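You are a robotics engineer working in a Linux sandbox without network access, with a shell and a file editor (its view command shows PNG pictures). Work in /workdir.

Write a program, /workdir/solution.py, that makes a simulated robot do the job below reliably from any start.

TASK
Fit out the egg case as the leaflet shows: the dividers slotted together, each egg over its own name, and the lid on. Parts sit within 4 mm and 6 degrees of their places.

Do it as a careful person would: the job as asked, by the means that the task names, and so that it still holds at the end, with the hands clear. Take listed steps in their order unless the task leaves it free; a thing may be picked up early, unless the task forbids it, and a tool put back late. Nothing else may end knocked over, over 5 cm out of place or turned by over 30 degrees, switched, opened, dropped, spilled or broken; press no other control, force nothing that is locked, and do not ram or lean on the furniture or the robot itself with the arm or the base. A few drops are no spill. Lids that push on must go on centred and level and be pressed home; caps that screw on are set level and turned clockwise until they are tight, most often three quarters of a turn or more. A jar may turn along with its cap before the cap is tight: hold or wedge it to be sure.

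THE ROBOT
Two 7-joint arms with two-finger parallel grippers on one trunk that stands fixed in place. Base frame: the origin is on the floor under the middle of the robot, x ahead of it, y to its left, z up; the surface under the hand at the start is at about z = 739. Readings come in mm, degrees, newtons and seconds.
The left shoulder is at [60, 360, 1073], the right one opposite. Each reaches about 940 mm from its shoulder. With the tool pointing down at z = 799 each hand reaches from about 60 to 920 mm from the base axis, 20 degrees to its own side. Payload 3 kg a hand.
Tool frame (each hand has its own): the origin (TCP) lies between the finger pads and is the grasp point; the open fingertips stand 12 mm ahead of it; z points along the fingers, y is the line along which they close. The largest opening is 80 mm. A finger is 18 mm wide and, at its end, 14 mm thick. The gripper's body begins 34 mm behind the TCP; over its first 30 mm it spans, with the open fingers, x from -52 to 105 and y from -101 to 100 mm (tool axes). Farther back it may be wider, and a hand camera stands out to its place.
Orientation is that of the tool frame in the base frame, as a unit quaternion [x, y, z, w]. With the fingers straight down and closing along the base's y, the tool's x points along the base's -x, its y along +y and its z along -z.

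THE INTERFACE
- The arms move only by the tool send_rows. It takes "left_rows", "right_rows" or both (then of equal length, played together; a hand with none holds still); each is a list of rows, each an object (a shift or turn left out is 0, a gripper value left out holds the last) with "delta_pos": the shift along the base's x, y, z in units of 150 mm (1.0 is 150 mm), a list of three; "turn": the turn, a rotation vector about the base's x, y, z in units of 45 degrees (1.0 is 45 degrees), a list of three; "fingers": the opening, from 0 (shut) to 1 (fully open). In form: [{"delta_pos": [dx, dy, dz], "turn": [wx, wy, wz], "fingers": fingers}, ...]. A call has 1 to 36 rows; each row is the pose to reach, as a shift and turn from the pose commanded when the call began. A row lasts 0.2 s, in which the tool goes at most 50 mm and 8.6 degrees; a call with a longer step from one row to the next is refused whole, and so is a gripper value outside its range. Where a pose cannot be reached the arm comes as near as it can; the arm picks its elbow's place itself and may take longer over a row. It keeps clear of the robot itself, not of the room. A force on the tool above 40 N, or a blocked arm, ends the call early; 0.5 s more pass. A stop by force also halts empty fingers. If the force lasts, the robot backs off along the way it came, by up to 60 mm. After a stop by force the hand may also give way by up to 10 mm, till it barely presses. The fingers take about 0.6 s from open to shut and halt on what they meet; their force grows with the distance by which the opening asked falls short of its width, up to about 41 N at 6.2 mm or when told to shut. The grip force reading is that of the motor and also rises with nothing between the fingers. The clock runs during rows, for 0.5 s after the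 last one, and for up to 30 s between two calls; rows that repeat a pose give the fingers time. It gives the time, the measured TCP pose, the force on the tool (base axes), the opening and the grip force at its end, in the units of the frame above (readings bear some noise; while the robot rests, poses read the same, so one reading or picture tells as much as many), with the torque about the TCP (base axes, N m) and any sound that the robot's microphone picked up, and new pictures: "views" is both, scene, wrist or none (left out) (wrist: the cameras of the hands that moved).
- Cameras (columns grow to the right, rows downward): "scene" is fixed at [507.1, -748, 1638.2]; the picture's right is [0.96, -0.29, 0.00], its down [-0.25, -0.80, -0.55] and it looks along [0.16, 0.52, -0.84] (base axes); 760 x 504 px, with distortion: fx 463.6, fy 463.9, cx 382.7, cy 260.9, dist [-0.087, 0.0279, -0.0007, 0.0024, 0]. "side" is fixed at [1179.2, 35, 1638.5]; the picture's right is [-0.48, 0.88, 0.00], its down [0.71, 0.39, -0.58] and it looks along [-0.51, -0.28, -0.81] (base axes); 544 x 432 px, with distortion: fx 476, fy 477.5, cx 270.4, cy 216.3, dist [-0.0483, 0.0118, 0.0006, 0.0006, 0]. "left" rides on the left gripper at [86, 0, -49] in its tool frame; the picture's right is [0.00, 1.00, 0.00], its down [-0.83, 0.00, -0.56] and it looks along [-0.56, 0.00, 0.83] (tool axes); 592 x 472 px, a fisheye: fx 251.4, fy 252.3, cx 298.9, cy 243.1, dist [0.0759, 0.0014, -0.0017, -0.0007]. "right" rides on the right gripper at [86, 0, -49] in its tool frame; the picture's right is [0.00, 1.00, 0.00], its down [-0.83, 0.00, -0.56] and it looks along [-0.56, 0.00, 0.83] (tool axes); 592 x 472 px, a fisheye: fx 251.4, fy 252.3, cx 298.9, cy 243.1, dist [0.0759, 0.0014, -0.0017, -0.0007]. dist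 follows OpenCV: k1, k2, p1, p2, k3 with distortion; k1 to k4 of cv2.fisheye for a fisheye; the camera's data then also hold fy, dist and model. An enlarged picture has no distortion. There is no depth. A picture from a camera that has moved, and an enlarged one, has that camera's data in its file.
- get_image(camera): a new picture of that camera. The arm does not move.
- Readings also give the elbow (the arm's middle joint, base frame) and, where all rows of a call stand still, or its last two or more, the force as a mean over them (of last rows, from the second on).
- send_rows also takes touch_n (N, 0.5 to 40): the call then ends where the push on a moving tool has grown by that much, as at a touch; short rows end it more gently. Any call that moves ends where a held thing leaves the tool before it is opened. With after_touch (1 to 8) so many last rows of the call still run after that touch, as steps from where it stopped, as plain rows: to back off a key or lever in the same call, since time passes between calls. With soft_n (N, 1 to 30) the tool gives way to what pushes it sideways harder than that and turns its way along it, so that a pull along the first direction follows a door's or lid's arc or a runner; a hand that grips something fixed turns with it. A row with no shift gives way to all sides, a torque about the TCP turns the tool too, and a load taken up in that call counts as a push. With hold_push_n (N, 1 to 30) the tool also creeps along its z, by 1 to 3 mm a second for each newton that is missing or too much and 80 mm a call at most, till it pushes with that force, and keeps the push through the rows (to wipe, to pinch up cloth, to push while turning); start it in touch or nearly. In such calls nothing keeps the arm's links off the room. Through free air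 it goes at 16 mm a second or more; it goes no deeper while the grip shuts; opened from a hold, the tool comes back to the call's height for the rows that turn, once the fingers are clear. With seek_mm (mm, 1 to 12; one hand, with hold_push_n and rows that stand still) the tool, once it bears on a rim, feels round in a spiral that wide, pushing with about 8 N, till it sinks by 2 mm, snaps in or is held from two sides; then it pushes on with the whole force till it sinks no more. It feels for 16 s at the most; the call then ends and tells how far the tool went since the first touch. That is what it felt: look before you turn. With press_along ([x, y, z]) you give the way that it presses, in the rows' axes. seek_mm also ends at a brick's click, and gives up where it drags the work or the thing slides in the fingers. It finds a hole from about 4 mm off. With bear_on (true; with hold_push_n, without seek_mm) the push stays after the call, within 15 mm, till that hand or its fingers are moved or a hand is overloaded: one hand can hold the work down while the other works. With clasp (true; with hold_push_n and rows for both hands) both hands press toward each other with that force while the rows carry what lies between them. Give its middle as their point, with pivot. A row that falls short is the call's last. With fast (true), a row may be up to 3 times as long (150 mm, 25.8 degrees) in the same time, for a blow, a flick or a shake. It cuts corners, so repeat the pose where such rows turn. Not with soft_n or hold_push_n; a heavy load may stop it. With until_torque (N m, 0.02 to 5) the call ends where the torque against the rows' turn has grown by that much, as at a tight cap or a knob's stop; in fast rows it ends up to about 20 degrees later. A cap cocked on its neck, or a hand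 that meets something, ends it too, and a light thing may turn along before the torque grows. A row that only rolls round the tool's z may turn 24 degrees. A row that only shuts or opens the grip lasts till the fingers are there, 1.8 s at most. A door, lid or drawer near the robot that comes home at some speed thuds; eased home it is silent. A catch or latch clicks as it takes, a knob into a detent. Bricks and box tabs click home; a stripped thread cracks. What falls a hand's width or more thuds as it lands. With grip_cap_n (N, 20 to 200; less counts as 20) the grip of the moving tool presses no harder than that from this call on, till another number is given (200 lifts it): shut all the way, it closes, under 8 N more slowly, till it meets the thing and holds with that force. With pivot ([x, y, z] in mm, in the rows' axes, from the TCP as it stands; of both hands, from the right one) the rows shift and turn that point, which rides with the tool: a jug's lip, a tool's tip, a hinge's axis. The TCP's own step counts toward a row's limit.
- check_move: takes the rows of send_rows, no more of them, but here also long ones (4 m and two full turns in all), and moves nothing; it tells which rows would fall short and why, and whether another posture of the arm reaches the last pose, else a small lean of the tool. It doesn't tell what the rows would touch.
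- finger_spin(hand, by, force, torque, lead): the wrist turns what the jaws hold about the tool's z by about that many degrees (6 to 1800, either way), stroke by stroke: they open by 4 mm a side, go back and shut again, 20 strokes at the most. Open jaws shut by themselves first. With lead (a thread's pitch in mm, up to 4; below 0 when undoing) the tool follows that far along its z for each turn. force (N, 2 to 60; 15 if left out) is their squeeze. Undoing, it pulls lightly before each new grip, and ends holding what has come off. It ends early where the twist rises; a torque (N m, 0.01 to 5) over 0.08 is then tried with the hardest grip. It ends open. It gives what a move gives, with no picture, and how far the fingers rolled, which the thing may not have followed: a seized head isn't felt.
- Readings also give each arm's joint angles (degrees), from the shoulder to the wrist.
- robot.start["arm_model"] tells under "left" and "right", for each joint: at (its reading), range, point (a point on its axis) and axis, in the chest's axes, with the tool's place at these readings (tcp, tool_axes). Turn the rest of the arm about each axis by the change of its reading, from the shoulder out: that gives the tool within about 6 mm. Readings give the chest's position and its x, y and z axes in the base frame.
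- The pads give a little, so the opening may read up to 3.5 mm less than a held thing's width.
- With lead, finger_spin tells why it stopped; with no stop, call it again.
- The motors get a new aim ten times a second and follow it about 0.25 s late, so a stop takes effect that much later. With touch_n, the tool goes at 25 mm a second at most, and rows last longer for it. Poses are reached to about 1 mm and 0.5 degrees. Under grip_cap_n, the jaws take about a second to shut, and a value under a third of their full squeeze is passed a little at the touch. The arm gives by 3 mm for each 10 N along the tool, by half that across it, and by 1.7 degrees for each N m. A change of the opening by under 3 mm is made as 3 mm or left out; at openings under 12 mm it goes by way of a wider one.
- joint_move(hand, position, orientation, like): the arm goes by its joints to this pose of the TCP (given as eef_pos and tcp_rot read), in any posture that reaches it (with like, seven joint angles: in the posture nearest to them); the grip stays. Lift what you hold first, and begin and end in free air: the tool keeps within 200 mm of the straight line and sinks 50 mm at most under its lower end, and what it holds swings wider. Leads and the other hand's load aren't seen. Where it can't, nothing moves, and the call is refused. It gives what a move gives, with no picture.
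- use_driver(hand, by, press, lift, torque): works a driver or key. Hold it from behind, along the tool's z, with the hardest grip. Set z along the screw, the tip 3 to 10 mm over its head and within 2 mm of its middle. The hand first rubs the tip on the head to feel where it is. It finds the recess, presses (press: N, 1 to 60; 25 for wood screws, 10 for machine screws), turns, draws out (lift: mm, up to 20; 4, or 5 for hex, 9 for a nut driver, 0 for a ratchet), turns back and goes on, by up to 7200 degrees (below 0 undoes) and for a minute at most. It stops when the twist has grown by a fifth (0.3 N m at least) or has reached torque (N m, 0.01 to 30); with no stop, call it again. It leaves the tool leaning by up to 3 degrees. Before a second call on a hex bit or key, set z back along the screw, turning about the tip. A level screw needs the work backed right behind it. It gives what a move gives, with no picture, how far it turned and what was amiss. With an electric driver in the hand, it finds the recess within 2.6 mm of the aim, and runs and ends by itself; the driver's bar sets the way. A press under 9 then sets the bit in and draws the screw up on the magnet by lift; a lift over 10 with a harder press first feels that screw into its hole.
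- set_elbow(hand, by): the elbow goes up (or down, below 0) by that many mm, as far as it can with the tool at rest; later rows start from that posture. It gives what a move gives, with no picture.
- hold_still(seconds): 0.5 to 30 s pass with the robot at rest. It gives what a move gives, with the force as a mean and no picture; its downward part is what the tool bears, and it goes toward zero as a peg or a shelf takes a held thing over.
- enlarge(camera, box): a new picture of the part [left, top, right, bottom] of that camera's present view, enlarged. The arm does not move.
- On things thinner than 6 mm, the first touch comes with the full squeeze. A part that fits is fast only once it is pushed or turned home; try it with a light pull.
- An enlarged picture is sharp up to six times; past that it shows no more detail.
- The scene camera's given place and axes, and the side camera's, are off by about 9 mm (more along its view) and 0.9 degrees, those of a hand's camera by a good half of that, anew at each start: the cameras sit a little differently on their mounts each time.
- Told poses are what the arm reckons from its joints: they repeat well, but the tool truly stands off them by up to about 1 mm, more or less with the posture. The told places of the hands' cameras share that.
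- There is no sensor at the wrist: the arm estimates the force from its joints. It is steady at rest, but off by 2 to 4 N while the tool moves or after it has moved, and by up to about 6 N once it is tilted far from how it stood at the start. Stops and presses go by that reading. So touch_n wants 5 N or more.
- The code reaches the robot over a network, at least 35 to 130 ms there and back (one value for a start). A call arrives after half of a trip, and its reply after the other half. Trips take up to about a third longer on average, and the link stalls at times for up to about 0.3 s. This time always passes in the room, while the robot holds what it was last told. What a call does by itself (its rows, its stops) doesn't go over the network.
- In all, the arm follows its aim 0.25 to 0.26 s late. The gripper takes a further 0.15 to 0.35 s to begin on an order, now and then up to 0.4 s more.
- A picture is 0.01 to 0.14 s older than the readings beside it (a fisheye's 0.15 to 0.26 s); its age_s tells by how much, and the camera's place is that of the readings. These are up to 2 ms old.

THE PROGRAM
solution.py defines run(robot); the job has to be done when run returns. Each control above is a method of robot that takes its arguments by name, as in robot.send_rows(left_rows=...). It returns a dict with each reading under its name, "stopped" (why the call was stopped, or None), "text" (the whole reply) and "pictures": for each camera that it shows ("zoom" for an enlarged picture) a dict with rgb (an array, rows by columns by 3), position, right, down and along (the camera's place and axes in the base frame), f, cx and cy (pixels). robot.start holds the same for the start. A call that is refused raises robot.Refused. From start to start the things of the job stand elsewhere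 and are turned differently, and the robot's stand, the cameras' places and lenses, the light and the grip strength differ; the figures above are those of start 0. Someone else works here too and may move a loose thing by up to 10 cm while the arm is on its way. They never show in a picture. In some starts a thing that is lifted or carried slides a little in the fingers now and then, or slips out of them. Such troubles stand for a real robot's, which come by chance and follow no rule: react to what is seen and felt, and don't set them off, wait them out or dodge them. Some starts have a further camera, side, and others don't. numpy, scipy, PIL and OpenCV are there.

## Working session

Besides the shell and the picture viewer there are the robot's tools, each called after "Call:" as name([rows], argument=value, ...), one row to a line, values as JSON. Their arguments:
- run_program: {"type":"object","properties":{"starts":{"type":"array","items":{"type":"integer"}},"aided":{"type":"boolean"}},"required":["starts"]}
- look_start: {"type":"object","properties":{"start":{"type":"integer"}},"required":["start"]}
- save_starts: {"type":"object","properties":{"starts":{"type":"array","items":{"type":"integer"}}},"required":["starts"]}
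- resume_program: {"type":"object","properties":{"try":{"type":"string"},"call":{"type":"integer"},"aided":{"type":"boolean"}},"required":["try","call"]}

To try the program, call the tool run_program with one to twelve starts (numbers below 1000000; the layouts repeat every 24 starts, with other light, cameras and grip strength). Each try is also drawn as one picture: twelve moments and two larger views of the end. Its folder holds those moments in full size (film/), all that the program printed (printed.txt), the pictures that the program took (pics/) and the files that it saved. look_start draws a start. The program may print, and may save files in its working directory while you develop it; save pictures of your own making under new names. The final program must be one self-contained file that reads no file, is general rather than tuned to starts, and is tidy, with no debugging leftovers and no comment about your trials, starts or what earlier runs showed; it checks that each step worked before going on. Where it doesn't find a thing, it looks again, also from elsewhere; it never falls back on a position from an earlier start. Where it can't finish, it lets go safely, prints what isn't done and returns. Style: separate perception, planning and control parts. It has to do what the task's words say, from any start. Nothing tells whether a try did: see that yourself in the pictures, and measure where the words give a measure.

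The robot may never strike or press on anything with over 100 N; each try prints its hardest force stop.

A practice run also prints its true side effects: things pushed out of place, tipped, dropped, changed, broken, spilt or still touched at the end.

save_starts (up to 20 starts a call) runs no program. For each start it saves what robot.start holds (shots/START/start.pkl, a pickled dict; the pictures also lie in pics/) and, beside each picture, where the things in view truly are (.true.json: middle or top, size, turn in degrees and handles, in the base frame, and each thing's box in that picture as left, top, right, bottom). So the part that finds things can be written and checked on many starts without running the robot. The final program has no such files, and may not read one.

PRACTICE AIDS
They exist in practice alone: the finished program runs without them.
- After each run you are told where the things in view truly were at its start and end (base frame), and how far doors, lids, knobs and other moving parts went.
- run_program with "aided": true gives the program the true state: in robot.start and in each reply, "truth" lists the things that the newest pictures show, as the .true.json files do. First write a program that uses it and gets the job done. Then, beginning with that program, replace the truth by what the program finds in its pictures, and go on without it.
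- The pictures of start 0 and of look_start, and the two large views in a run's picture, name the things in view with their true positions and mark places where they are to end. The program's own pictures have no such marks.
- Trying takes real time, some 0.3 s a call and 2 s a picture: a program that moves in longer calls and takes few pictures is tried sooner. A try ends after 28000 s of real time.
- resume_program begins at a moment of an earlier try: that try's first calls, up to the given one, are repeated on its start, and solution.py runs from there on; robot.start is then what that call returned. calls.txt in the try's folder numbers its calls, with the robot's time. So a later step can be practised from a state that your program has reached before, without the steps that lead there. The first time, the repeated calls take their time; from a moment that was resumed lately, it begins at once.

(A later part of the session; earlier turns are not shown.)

View /workdir/pics/scenes0.png

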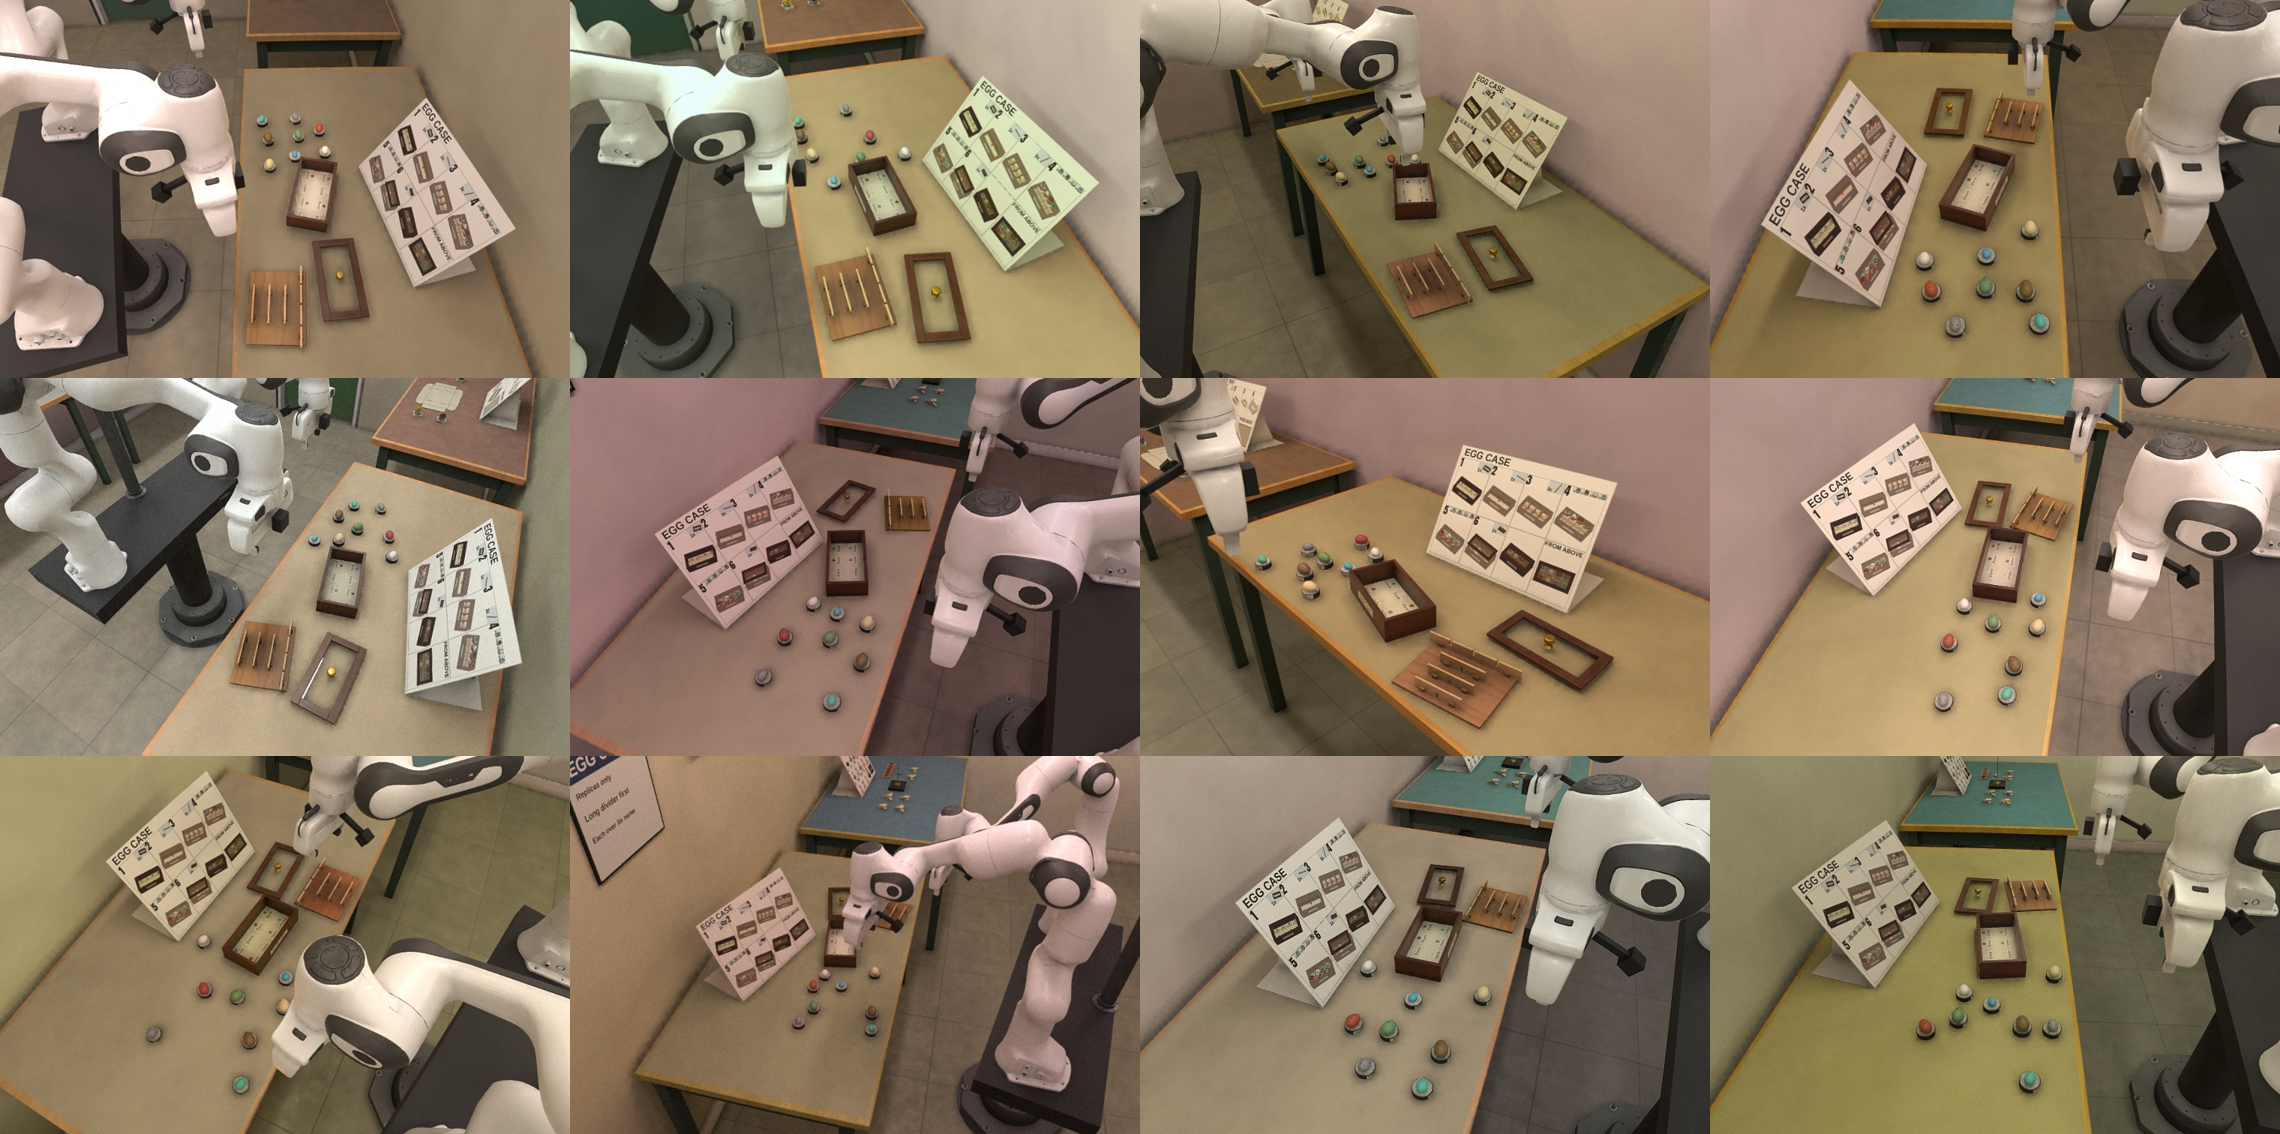

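View /workdir/pics/scenes1.png

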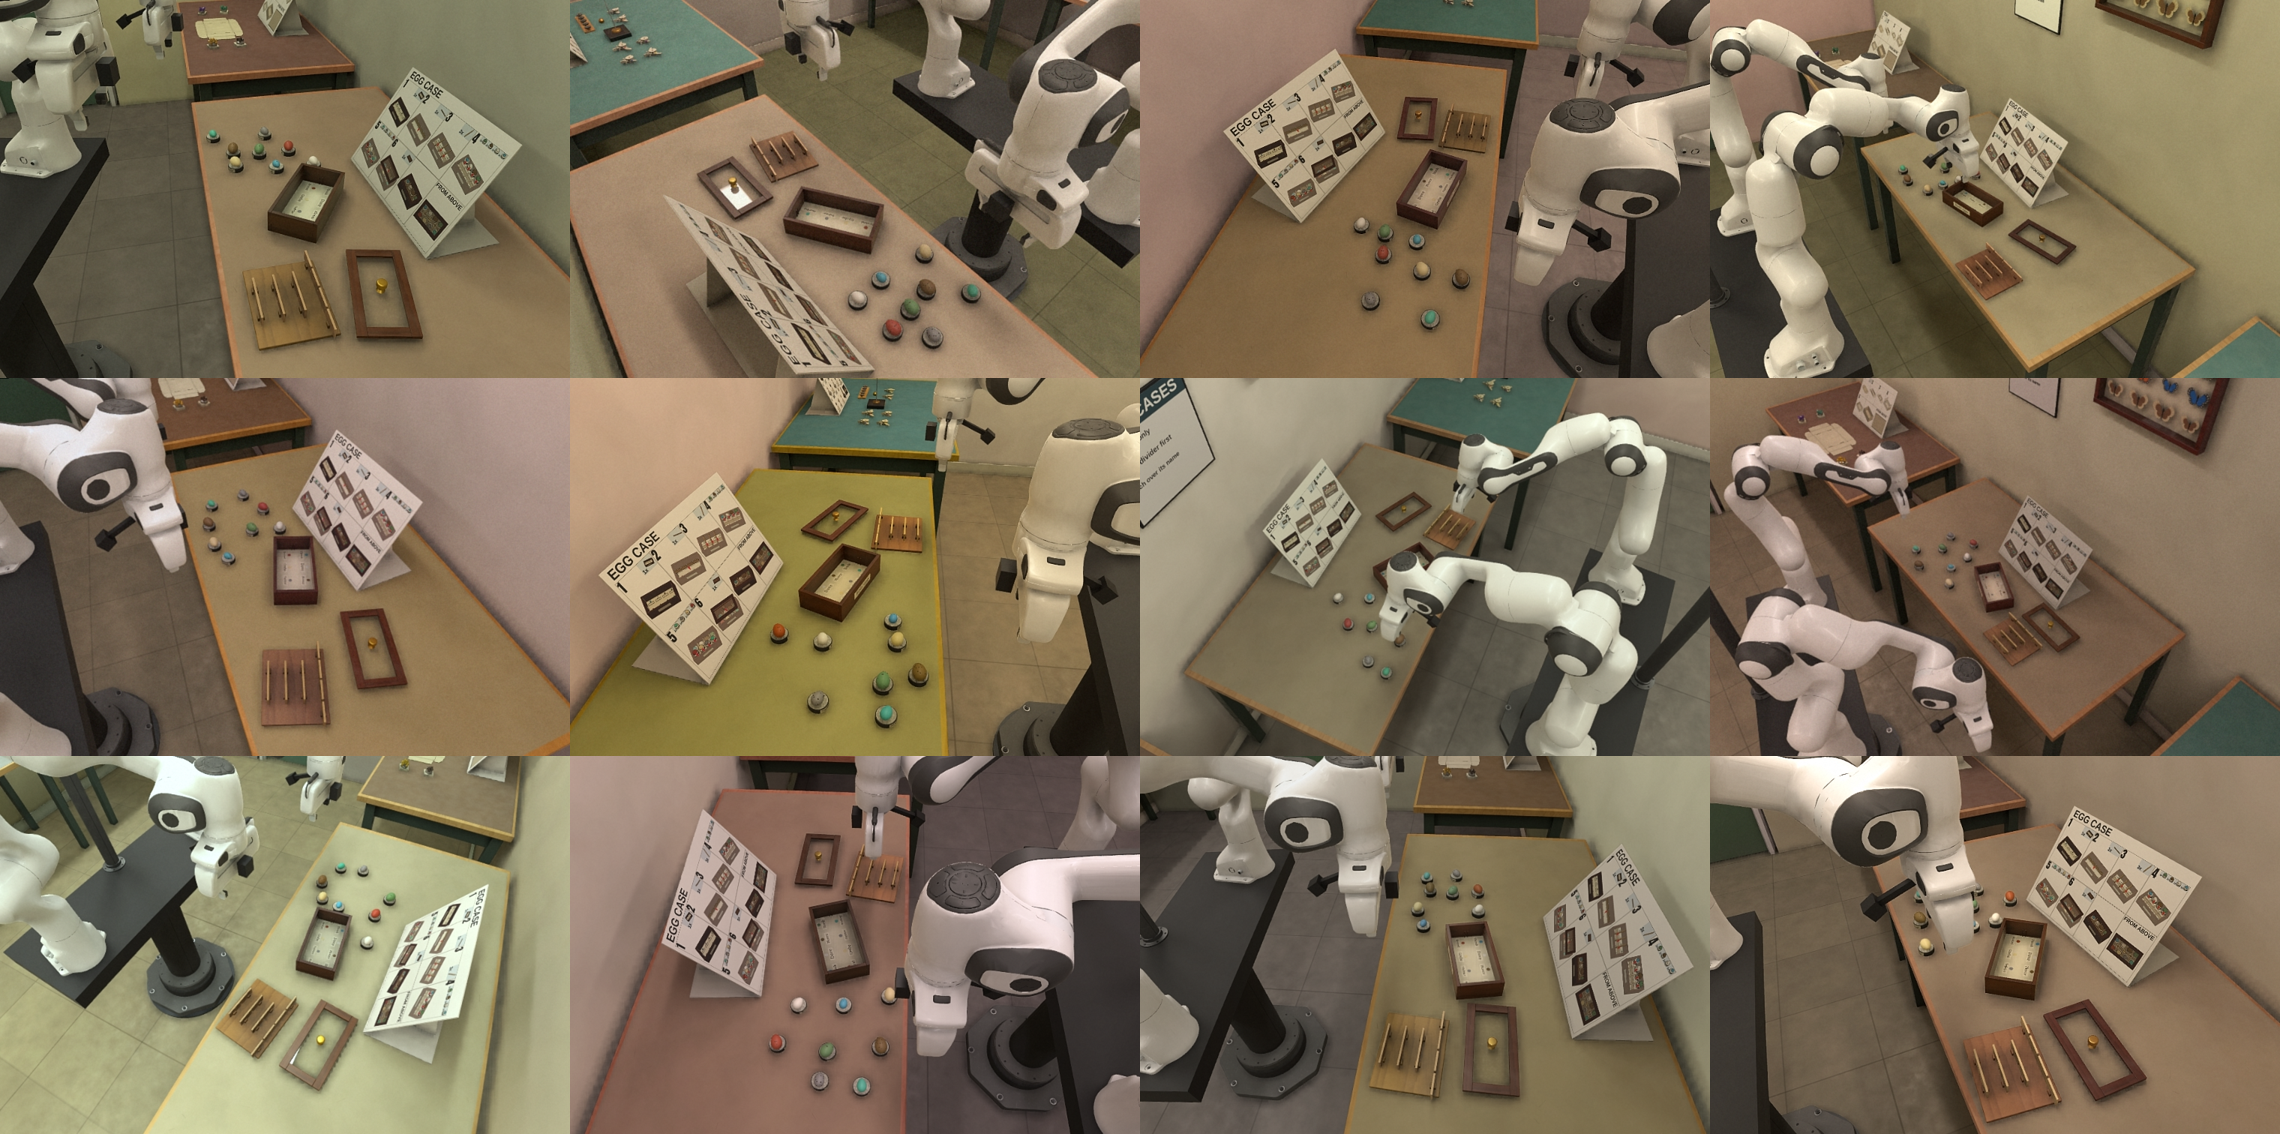

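```bash
cd /workdir; cat > survey2.py <<'E'
import json,pickle,glob,numpy as np
def truth(s):
    T={}
    for f in glob.glob(f'/workdir/shots/{s}/pics/*.true.json'):
        for t in json.load(open(f))['things']:
            T[(t['name'],tuple(t['centre']))]=t
    return list(T.values())
if __name__=='__main__':
  sz=set()
  for s in range(40):
    T=truth(s)
    g=lambda n:[t for t in T if n in t['name']]
    f=lambda n:(str([int(v) for v in g(n)[0]['centre'][:2]])+str(int(g(n)[0]['yaw']))) if g(n) else None
    E=np.array([t['centre'] for t in g('boxed')])
    D=np.linalg.norm(E[:,None,:2]-E[None,:,:2],axis=2)+np.eye(len(E))*999
    for t in T: sz.add((t['name'],tuple(t['size'])))
    print(s,'case',f('egg case'),'long',f('long'),'lid',f('lid'),len(E),E.min(0)[:2],E.max(0)[:2],int(D.min()),g('egg case')[0]['foot_top_z'][0])
  print(sorted(sz))
E
python3 survey2.py
```

```text
0 case [763, -199]-118 long [626, -509]-108 lid [749, -464]-101 8 [667. -51.] [874. 154.] 79 739.0
1 case [809, 87]-75 long [781, -186]-78 lid [911, -212]-90 8 [564. 151.] [899. 482.] 74 747.0
2 case [803, 117]-105 long [782, -238]-88 lid [909, -212]-92 8 [577. 271.] [872. 479.] 70 735.0
3 case [756, -90]-110 long [717, -393]-102 lid [857, -415]-94 8 [627.  39.] [872. 274.] 74 734.0
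4 case [768, -33]-76 long [735, -329]-69 lid [862, -319]-89 8 [610.  98.] [873. 372.] 85 737.0
5 case [782, -35]-66 long [748, -335]-70 lid [910, -340]-98 8 [620. 136.] [830. 380.] 75 748.0
6 case [726, 124]-94 long [779, -125]-66 lid [927, -173]-77 8 [520. 267.] [790. 464.] 70 732.0
7 case [770, 35]-81 long [779, -229]-96 lid [898, -213]-80 8 [621. 112.] [817. 448.] 72 733.0
8 case [733, 149]-81 long [743, -105]-78 lid [866, -80]-74 8 [495. 209.] [853. 552.] 86 750.0
9 case [782, 139]-66 long [765, -129]-86 lid [913, -109]-62 8 [507. 223.] [767. 541.] 69 735.0
10 case [779, 54]-79 long [747, -188]-85 lid [884, -227]-73 8 [588. 156.] [876. 441.] 81 749.0
11 case [756, 132]-70 long [791, -160]-69 lid [898, -125]-81 8 [570. 200.] [836. 515.] 66 742.0
12 case [786, 136]-112 long [794, -143]-77 lid [917, -133]-91 8 [510. 307.] [809. 492.] 70 745.0
13 case [729, 8]-50 long [778, -317]-93 lid [894, -262]-82 8 [582. 205.] [800. 373.] 61 737.0
14 case [714, 118]-93 long [767, -165]-81 lid [876, -175]-73 8 [557. 291.] [849. 477.] 62 739.0
15 case [783, -57]-78 long [698, -384]-90 lid [883, -368]-76 8 [642. 110.] [906. 327.] 73 736.0
16 case [798, -168]-119 long [670, -498]-119 lid [836, -478]-115 8 [643. -16.] [860. 252.] 76 733.0
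17 case [791, 88]-101 long [760, -196]-81 lid [908, -218]-105 8 [554. 181.] [876. 434.] 66 731.0
18 case [778, -8]-117 long [784, -304]-95 lid [941, -290]-110 8 [626. 169.] [937. 401.] 76 750.0
19 case [797, 123]-99 long [820, -134]-77 lid [926, -150]-77 8 [547. 223.] [824. 512.] 91 734.0
20 case [728, 33]-81 long [724, -278]-97 lid [851, -259]-94 8 [604. 106.] [850. 415.] 65 730.0
21 case [749, -52]-71 long [717, -324]-98 lid [846, -372]-91 8 [605.  99.] [869. 328.] 69 745.0
22 case [820, -147]-86 long [718, -416]-100 lid [839, -399]-98 8 [673.   2.] [869. 249.] 70 750.0
23 case [796, -34]-126 long [708, -310]-97 lid [829, -324]-91 8 [597. 107.] [887. 337.] 68 740.0
24 case [763, -199]-118 long [626, -509]-108 lid [748, -464]-101 8 [667. -51.] [874. 153.] 79 731.0
25 case [809, 88]-75 long [781, -185]-78 lid [911, -211]-89 8 [564. 151.] [898. 482.] 74 740.0
26 case [803, 117]-105 long [782, -239]-88 lid [909, -212]-92 8 [577. 270.] [872. 479.] 69 747.0
27 case [756, -90]-110 long [717, -393]-102 lid [857, -415]-94 8 [627.  38.] [872. 274.] 74 732.0
28 case [768, -33]-76 long [735, -329]-69 lid [862, -319]-89 8 [610.  98.] [873. 372.] 85 747.0
29 case [782, -35]-66 long [748, -335]-70 lid [910, -340]-98 8 [620. 136.] [830. 380.] 75 746.0
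30 case [726, 124]-94 long [779, -125]-66 lid [927, -173]-77 8 [520. 267.] [790. 464.] 70 734.0
31 case [770, 35]-81 long [779, -229]-96 lid [898, -213]-80 8 [621. 112.] [817. 448.] 72 731.0
32 case [733, 149]-81 long [743, -105]-78 lid [866, -80]-74 8 [495. 209.] [853. 552.] 86 750.0
33 case [782, 139]-66 long [765, -129]-86 lid [913, -109]-62 8 [507. 223.] [767. 541.] 69 744.0
34 case [779, 53]-79 long [747, -189]-85 lid [884, -227]-73 8 [588. 155.] [876. 441.] 82 749.0
35 case [756, 132]-70 long [791, -160]-69 lid [899, -124]-81 8 [570. 200.] [836. 515.] 65 745.0
36 case [786, 135]-112 long [794, -143]-77 lid [917, -134]-91 8 [510. 307.] [809. 492.] 70 749.0
37 case [729, 8]-50 long [778, -317]-93 lid [894, -262]-82 8 [582. 205.] [800. 373.] 61 732.0
38 case [714, 117]-93 long [767, -166]-81 lid [876, -175]-74 8 [557. 290.] [849. 477.] 62 742.0
39 case [783, -57]-78 long [698, -384]-90 lid [883, -368]-76 8 [642. 110.] [906. 327.] 73 740.0
[('boxed dove egg', (42.0, 42.0, 34.0)), ('boxed grebe egg', (42.0, 42.0, 38.0)), ('boxed kestrel egg', (42.0, 42.0, 38.0)), ('boxed nightjar egg', (42.0, 42.0, 35.0)), ('boxed plover egg', (42.0, 42.0, 41.0)), ('boxed rook egg', (42.0, 42.0, 39.0)), ('boxed starling egg', (42.0, 42.0, 33.0)), ('boxed thrush egg', (42.0, 42.0, 31.0)), ('divider rack', (190.0, 150.0, 17.0)), ('egg case', (222.0, 118.0, 56.0)), ('egg case leaflet', (420.0, 193.0, 265.0)), ('glazed lid', (222.0, 118.0, 34.0)), ('long divider', (203.0, 4.0, 24.0)), ('short divider', (98.0, 4.0, 24.0))]
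```

```bash
cd /workdir; python3 -c "
from survey2 import *
for s in range(24):
    for t in truth(s):
        if 'leaflet' in t['name']: print(s,t)
"
mkdir -p dev; cat > dev/base0.py <<'E'
import numpy as np, pickle, cv2
from scipy.spatial.transform import Rotation as Rot
def down(yaw,pitch=0):
    return Rot.from_euler('z',yaw,degrees=True)*Rot.from_euler('y',180+pitch,degrees=True)
class A:
    def __init__(s,robot): s.r=robot; s.last=robot.start; s.n=0
    def pose(s,h): return np.array(s.last[h+'_eef_pos']),Rot.from_quat(s.last[h+'_tcp_rot'])
    def go(s,h,p,R=None,fingers=None,step=45,**kw):
        p0,R0=s.pose(h); R=R0 if R is None else R
        d=np.array(p,float)-p0; w=(R*R0.inv()).as_rotvec(degrees=True)
        n=int(max(1,np.ceil(np.linalg.norm(d)/step),np.ceil(np.linalg.norm(w)/8)))
        rows=[{'delta_pos':list(d*(i+1)/n/150),'turn':list(w*(i+1)/n/45)} for i in range(n)]
        if fingers is not None:
            for r in rows: r['fingers']=fingers/80
        s.last=s.r.send_rows(**{h+'_rows':rows},**kw)
        l=s.last
        print(h,'go',np.round(p,1),'->',l[h+'_eef_pos'],np.round((s.pose(h)[1]*R.inv()).as_rotvec(degrees=True),2),l[h+'_ft_force'],l[h+'_width'],l['stopped'],l['clock'])
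        return s.last
    def grip(s,h,w,**kw):
        s.last=s.r.send_rows(**{h+'_rows':[{'fingers':w/80}]},**kw)
        l=s.last
        print(h,'grip',w,l[h+'_width'],l[h+'_grip_force'],l[h+'_ft_force'],l['clock'])
    def pic(s,cam,name,box=None):
        r=s.r.get_image(camera=cam) if box is None else s.r.enlarge(camera=cam,box=box)
        p=list(r['pictures'].values())[0]
        pickle.dump(dict(pic=p,truth=r.get('truth'),last={k:v for k,v in s.last.items() if k!='pictures'}),open(name+'.pkl','wb'))
        cv2.imwrite(name+'.png',p['rgb'][...,::-1])
        return r
    def cam_at(s,h,target,dist,yaw=0,pitch=0):
        R=down(yaw,pitch)
        c=np.array(target,float)-dist*R.apply([-0.56,0,0.83])
        return s.go(h,c-R.apply([86,0,-49]),R)
E
cat dev/base0.py > solution.py; cat >> solution.py <<'E'
def run(robot):
    a=A(robot)
    print(robot.start.get('truth'))
    a.go('left',[526,330,1077])
    a.go('right',[800,-330,1020],down(-15,-15))
    r=a.pic('right','leaf')
    print(r['text']); print(r.keys())
    r=a.pic('right','leafz',[150,100,450,340])
    print(r['text']); print({k:(v if k!='rgb' else v.shape) for k,v in r['pictures']['zoom'].items()})
    a.pic('scene','leafs',[470,120,700,390])
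    a.cam_at('right',[763,-199,750],200,-28,34)
    a.pic('right','case'); a.pic('right','casez',[130,130,470,350])
    a.cam_at('right',[763,-199,750],220,-28,0)
    a.pic('right','case2'); a.pic('right','case2z',[130,130,470,350])
    a.cam_at('right',[749,-464,750],220,-11,0)
    a.pic('right','lid'); a.pic('right','lidz',[130,130,470,350])
    a.cam_at('right',[569,-491,750],200,-18,0)
    a.pic('right','rack'); a.pic('right','rackz',[130,130,470,350])
    a.cam_at('right',[569,-491,750],220,-18,-25)
    a.pic('right','rack2'); a.pic('right','rack2z',[130,130,470,350])
    a.cam_at('left',[770,50,750],250,-18,0)
    a.pic('left','eggs'); a.pic('left','eggsz',[130,110,470,350])
E
```

```text
21 {'name': 'egg case leaflet', 'centre': [1049.0, -81.0, 877.0], 'size': [420.0, 193.0, 265.0], 'yaw': -85.0, 'tilt': 0, 'foot_top_z': [745.0, 1010.0], 'box': [83, 299, 262, 450]}
```

Call:
run_program(starts=[0], aided=true)

```text
start 0: the program ran to its end; ended at 17 s after 23 calls; force stops 0; side effects: none; picture: runs/003_start0/film.png
truly, at the start (base frame, mm): egg case middle [763.0, -199.0, 767.0], turned -118.0 degrees; long divider middle [626.0, -509.0, 759.0], turned -108.0 degrees; short divider middle [512.0, -473.0, 759.0], turned -108.0 degrees; short divider middle [550.0, -485.0, 759.0], turned -108.0 degrees; short divider middle [588.0, -497.0, 759.0], turned -108.0 degrees; boxed thrush egg middle [758.0, -32.0, 755.0], turned -99.0 degrees; boxed dove egg middle [859.0, -45.0, 756.0], turned -113.0 degrees; boxed plover egg middle [691.0, 60.0, 760.0], turned -90.0 degrees; boxed rook egg middle [795.0, 46.0, 759.0], turned -97.0 degrees; boxed kestrel egg middle [874.0, 54.0, 759.0], turned -109.0 degrees; boxed grebe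 egg middle [667.0, -51.0, 758.0], turned -110.0 degrees; boxed nightjar egg middle [811.0, 133.0, 757.0], turned -84.0 degrees; boxed starling egg middle [693.0, 154.0, 756.0], turned -116.0 degrees; glazed lid middle [749.0, -464.0, 756.0], turned -101.0 degrees; divider rack middle [569.0, -491.0, 748.0], turned -108.0 degrees
truly, at the end (base frame, mm): egg case middle [763.0, -199.0, 767.0], turned -118.0 degrees; long divider middle [626.0, -509.0, 759.0], turned -108.0 degrees; short divider middle [512.0, -473.0, 759.0], turned -108.0 degrees; short divider middle [550.0, -485.0, 759.0], turned -108.0 degrees; short divider middle [588.0, -497.0, 759.0], turned -108.0 degrees; boxed thrush egg middle [758.0, -32.0, 755.0], turned -99.0 degrees; boxed dove egg middle [859.0, -45.0, 756.0], turned -113.0 degrees; boxed plover egg middle [691.0, 60.0, 760.0], turned -90.0 degrees; boxed rook egg middle [795.0, 46.0, 759.0], turned -97.0 degrees; boxed kestrel egg middle [874.0, 54.0, 759.0], turned -109.0 degrees; boxed grebe egg middle [667.0, -51.0, 758.0], turned -110.0 degrees; boxed nightjar egg middle [811.0, 133.0, 757.0], turned -84.0 degrees; boxed starling egg middle [693.0, 154.0, 756.0], turned -116.0 degrees; glazed lid middle [749.0, -464.0, 756.0], turned -101.0 degrees; divider rack middle [569.0, -491.0, 748.0], turned -108.0 degrees
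.0, -45.0, 756.0], 'size': [42.0, 42.0, 34.0], 'yaw': -113.0, 'tilt': 0, 'foot_top_z': [739.0, 773.0]}, {'name': 'boxed plover egg', 'centre': [691.0, 60.0, 760.0], 'size': [42.0, 42.0, 41.0], 'yaw': -90.0, 'tilt': 0, 'foot_top_z': [739.0, 780.0]}, {'name': 'boxed rook egg', 'centre': [795.0, 46.0, 759.0], 'size': [42.0, 42.0, 39.0], 'yaw': -97.0, 'tilt': 0, 'foot_top_z': [739.0, 778.0]}, {'name': 'boxed kestrel egg', 'centre': [874.0, 54.0, 759.0], 'size': [42.0, 42.0, 38.0], 'yaw': -109.0, 'tilt': 0, 'foot_top_z': [739.0, 778.0]}, {'name': 'boxed grebe egg', 'centre': [667.0, -51.0, 758.0], 'size': [42.0, 42.0, 38.0], 'yaw': -110.0, 'tilt': 0, 'foot_top_z': [739.0, 777.0]}, {'name': 'boxed nightjar egg', 'centre': [811.0, 133.0, 757.0], 'size': [42.0, 42.0, 35.0], 'yaw': -84.0, 'tilt': 0, 'foot_top_z': [739.0, 774.0]}, {'name': 'boxed starling egg', 'centre': [693.0, 154.0, 756.0], 'size': [42.0, 42.0, 33.0], 'yaw': -116.0, 'tilt': 0, 'foot_top_z': [739.0, 773.0]}, {'name': 'glazed lid', 'centre': [749.0, -464.0, 756.0], 'size': [222.0, 118.0, 34.0], 'yaw': -101.0, 'tilt': 0, 'foot_top_z': [739.0, 773.0]}, {'name': 'divider rack', 'centre': [569.0, -491.0, 748.0], 'size': [190.0, 150.0, 17.0], 'yaw': -108.0, 'tilt': 0, 'foot_top_z': [739.0, 756.0]}]
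left go [ 526  330 1077] -> [526.1, 329.0, 1076.7] [ 0.    0.   -0.11] [0.3, 0.5, -1.1] 80.0 None 2.1
right go [ 800 -330 1020] -> [799.8, -329.6, 1019.7] [-0.03  0.51 -0.09] [-0.2, 0.8, 1.1] 80.0 None 4.1
taken
dict_keys(['stopped', 'text', 'taken', 'truth', 'pictures'])
1.62 times; it has an f, cx and cy of its own
{'position': array([ 709.4, -304. , 1044.1]), 'right': array([ 0.2596,  0.9657, -0.0035]), 'down': array([ 0.6359, -0.1681,  0.7532]), 'along': array([ 0.7268, -0.1977, -0.6579]), 'f': 407.7, 'cx': 293.2, 'cy': 346.4, 'age_s': 0.191, 'rgb': (592, 592, 3)}
right go [ 801.7 -219.6  861.5] -> [801.4, -253.6, 911.8] [ -5.83 -14.9    3.62] [1.7, -1.0, -0.9] 80.0 None 6.1
right go [ 730.2 -181.5  883.6] -> [729.8, -182.3, 883.9] [0.28 0.17 0.12] [0.3, 1.3, 1.1] 80.0 None 8.0
right go [ 712.5 -456.9  883.6] -> [712.5, -456.8, 883.4] [ 0.09 -0.24  0.33] [0.6, 2.8, -1.0] 80.0 None 10.2
right go [ 544.3 -483.   867. ] -> [543.0, -482.5, 866.6] [-0.24 -0.08 -0.3 ] [1.0, 1.8, -1.8] 80.0 None 11.8
right go [ 483.2 -463.1  855.4] -> [484.3, -463.5, 855.9] [ 0.2   0.28 -0.25] [-1.2, 2.3, -0.6] 80.0 None 13.3
left go [718.6  66.7 908.5] -> [718.4, 69.1, 908.7] [ 0.23 -0.04  0.17] [0.2, 0.5, -0.5] 80.0 None 16.7
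```

```bash
cd /workdir; ls -R runs | head -80; cat runs/003_start0/calls.txt
```

```text
runs:
003_start0

runs/003_start0:
calls.txt
case.pkl
case.png
case2.pkl
case2.png
case2z.pkl
case2z.png
casez.pkl
casez.png
eggs.pkl
eggs.png
eggsz.pkl
eggsz.png
film
film.png
leaf.pkl
leaf.png
leafs.pkl
leafs.png
leafz.pkl
leafz.png
lid.pkl
lid.png
lidz.pkl
lidz.png
pics
printed.txt
rack.pkl
rack.png
rack2.pkl
rack2.png
rack2z.pkl
rack2z.png
rackz.pkl
rackz.png
solution.py

runs/003_start0/film:
00_0s.png
01_0s.png
02_6s.png
03_6s.png
04_6s.png
05_12s.png
06_12s.png
07_17s.png
08_17s.png
09_17s.png
10_17s.png
11_17s.png

runs/003_start0/pics:
000_left.json
000_left.png
000_right.json
000_right.png
000_scene.json
000_scene.png
000_side.json
000_side.png
003_right.json
003_right.png
004_zoom.json
004_zoom.png
005_zoom.json
005_zoom.png
008_right.json
008_right.png
009_zoom.json
009_zoom.png
011_right.json
011_right.png
012_zoom.json
012_zoom.png
014_right.json
014_right.png
1 2.1 s send_rows
2 4.1 s send_rows
3 4.2 s get_image
4 4.3 s enlarge
5 4.4 s enlarge
6 6.1 s send_rows
7 6.1 s get_image
8 6.2 s enlarge
9 8.0 s send_rows
10 8.1 s get_image
11 8.2 s enlarge
12 10.2 s send_rows
13 10.3 s get_image
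14 10.4 s enlarge
15 11.8 s send_rows
16 11.8 s get_image
17 11.9 s enlarge
18 13.3 s send_rows
19 13.4 s get_image
20 13.5 s enlarge
21 16.7 s send_rows
22 16.7 s get_image
23 16.8 s enlarge
```

View /workdir/runs/003_start0/film.png

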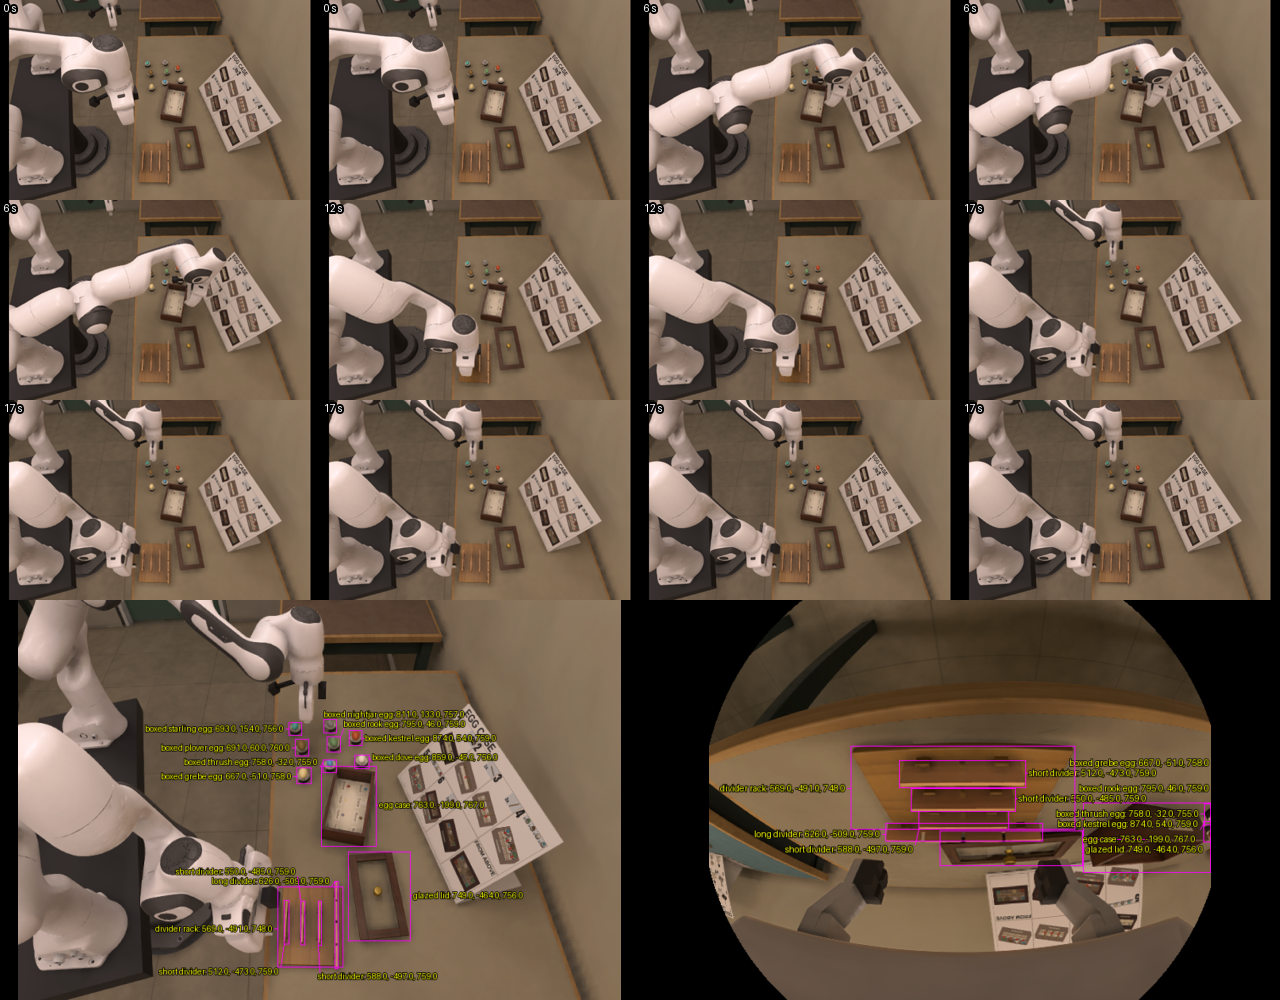

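```bash
cd /workdir; cat > dev/mont.py <<'E'
import sys,cv2,numpy as np
def mont(files,out,cols=2,w=900,rot=False):
    ims=[]
    for f in files:
        im=cv2.imread(f) if isinstance(f,str) else f
        if rot: im=im[::-1,::-1]
        im=cv2.resize(im,(w,int(w*im.shape[0]/im.shape[1])),interpolation=cv2.INTER_CUBIC)
        ims.append(im)
    h=max(i.shape[0] for i in ims); rows=(len(ims)+cols-1)//cols
    W=np.zeros((rows*h,cols*w,3),np.uint8)
    for k,i in enumerate(ims): W[k//cols*h:k//cols*h+i.shape[0],k%cols*w:k%cols*w+w]=i
    cv2.imwrite(out,W)
if __name__=='__main__':
    mont(sys.argv[5:],sys.argv[1],int(sys.argv[2]),int(sys.argv[3]),sys.argv[4]=='1')
E
R=runs/003_start0; python3 dev/mont.py pics/a.png 2 900 1 $R/leaf.png $R/leafz.png; python3 dev/mont.py pics/b.png 2 900 1 $R/casez.png $R/case2z.png $R/lidz.png $R/rackz.png $R/rack2z.png $R/eggsz.png
```

```text
(no output)
```

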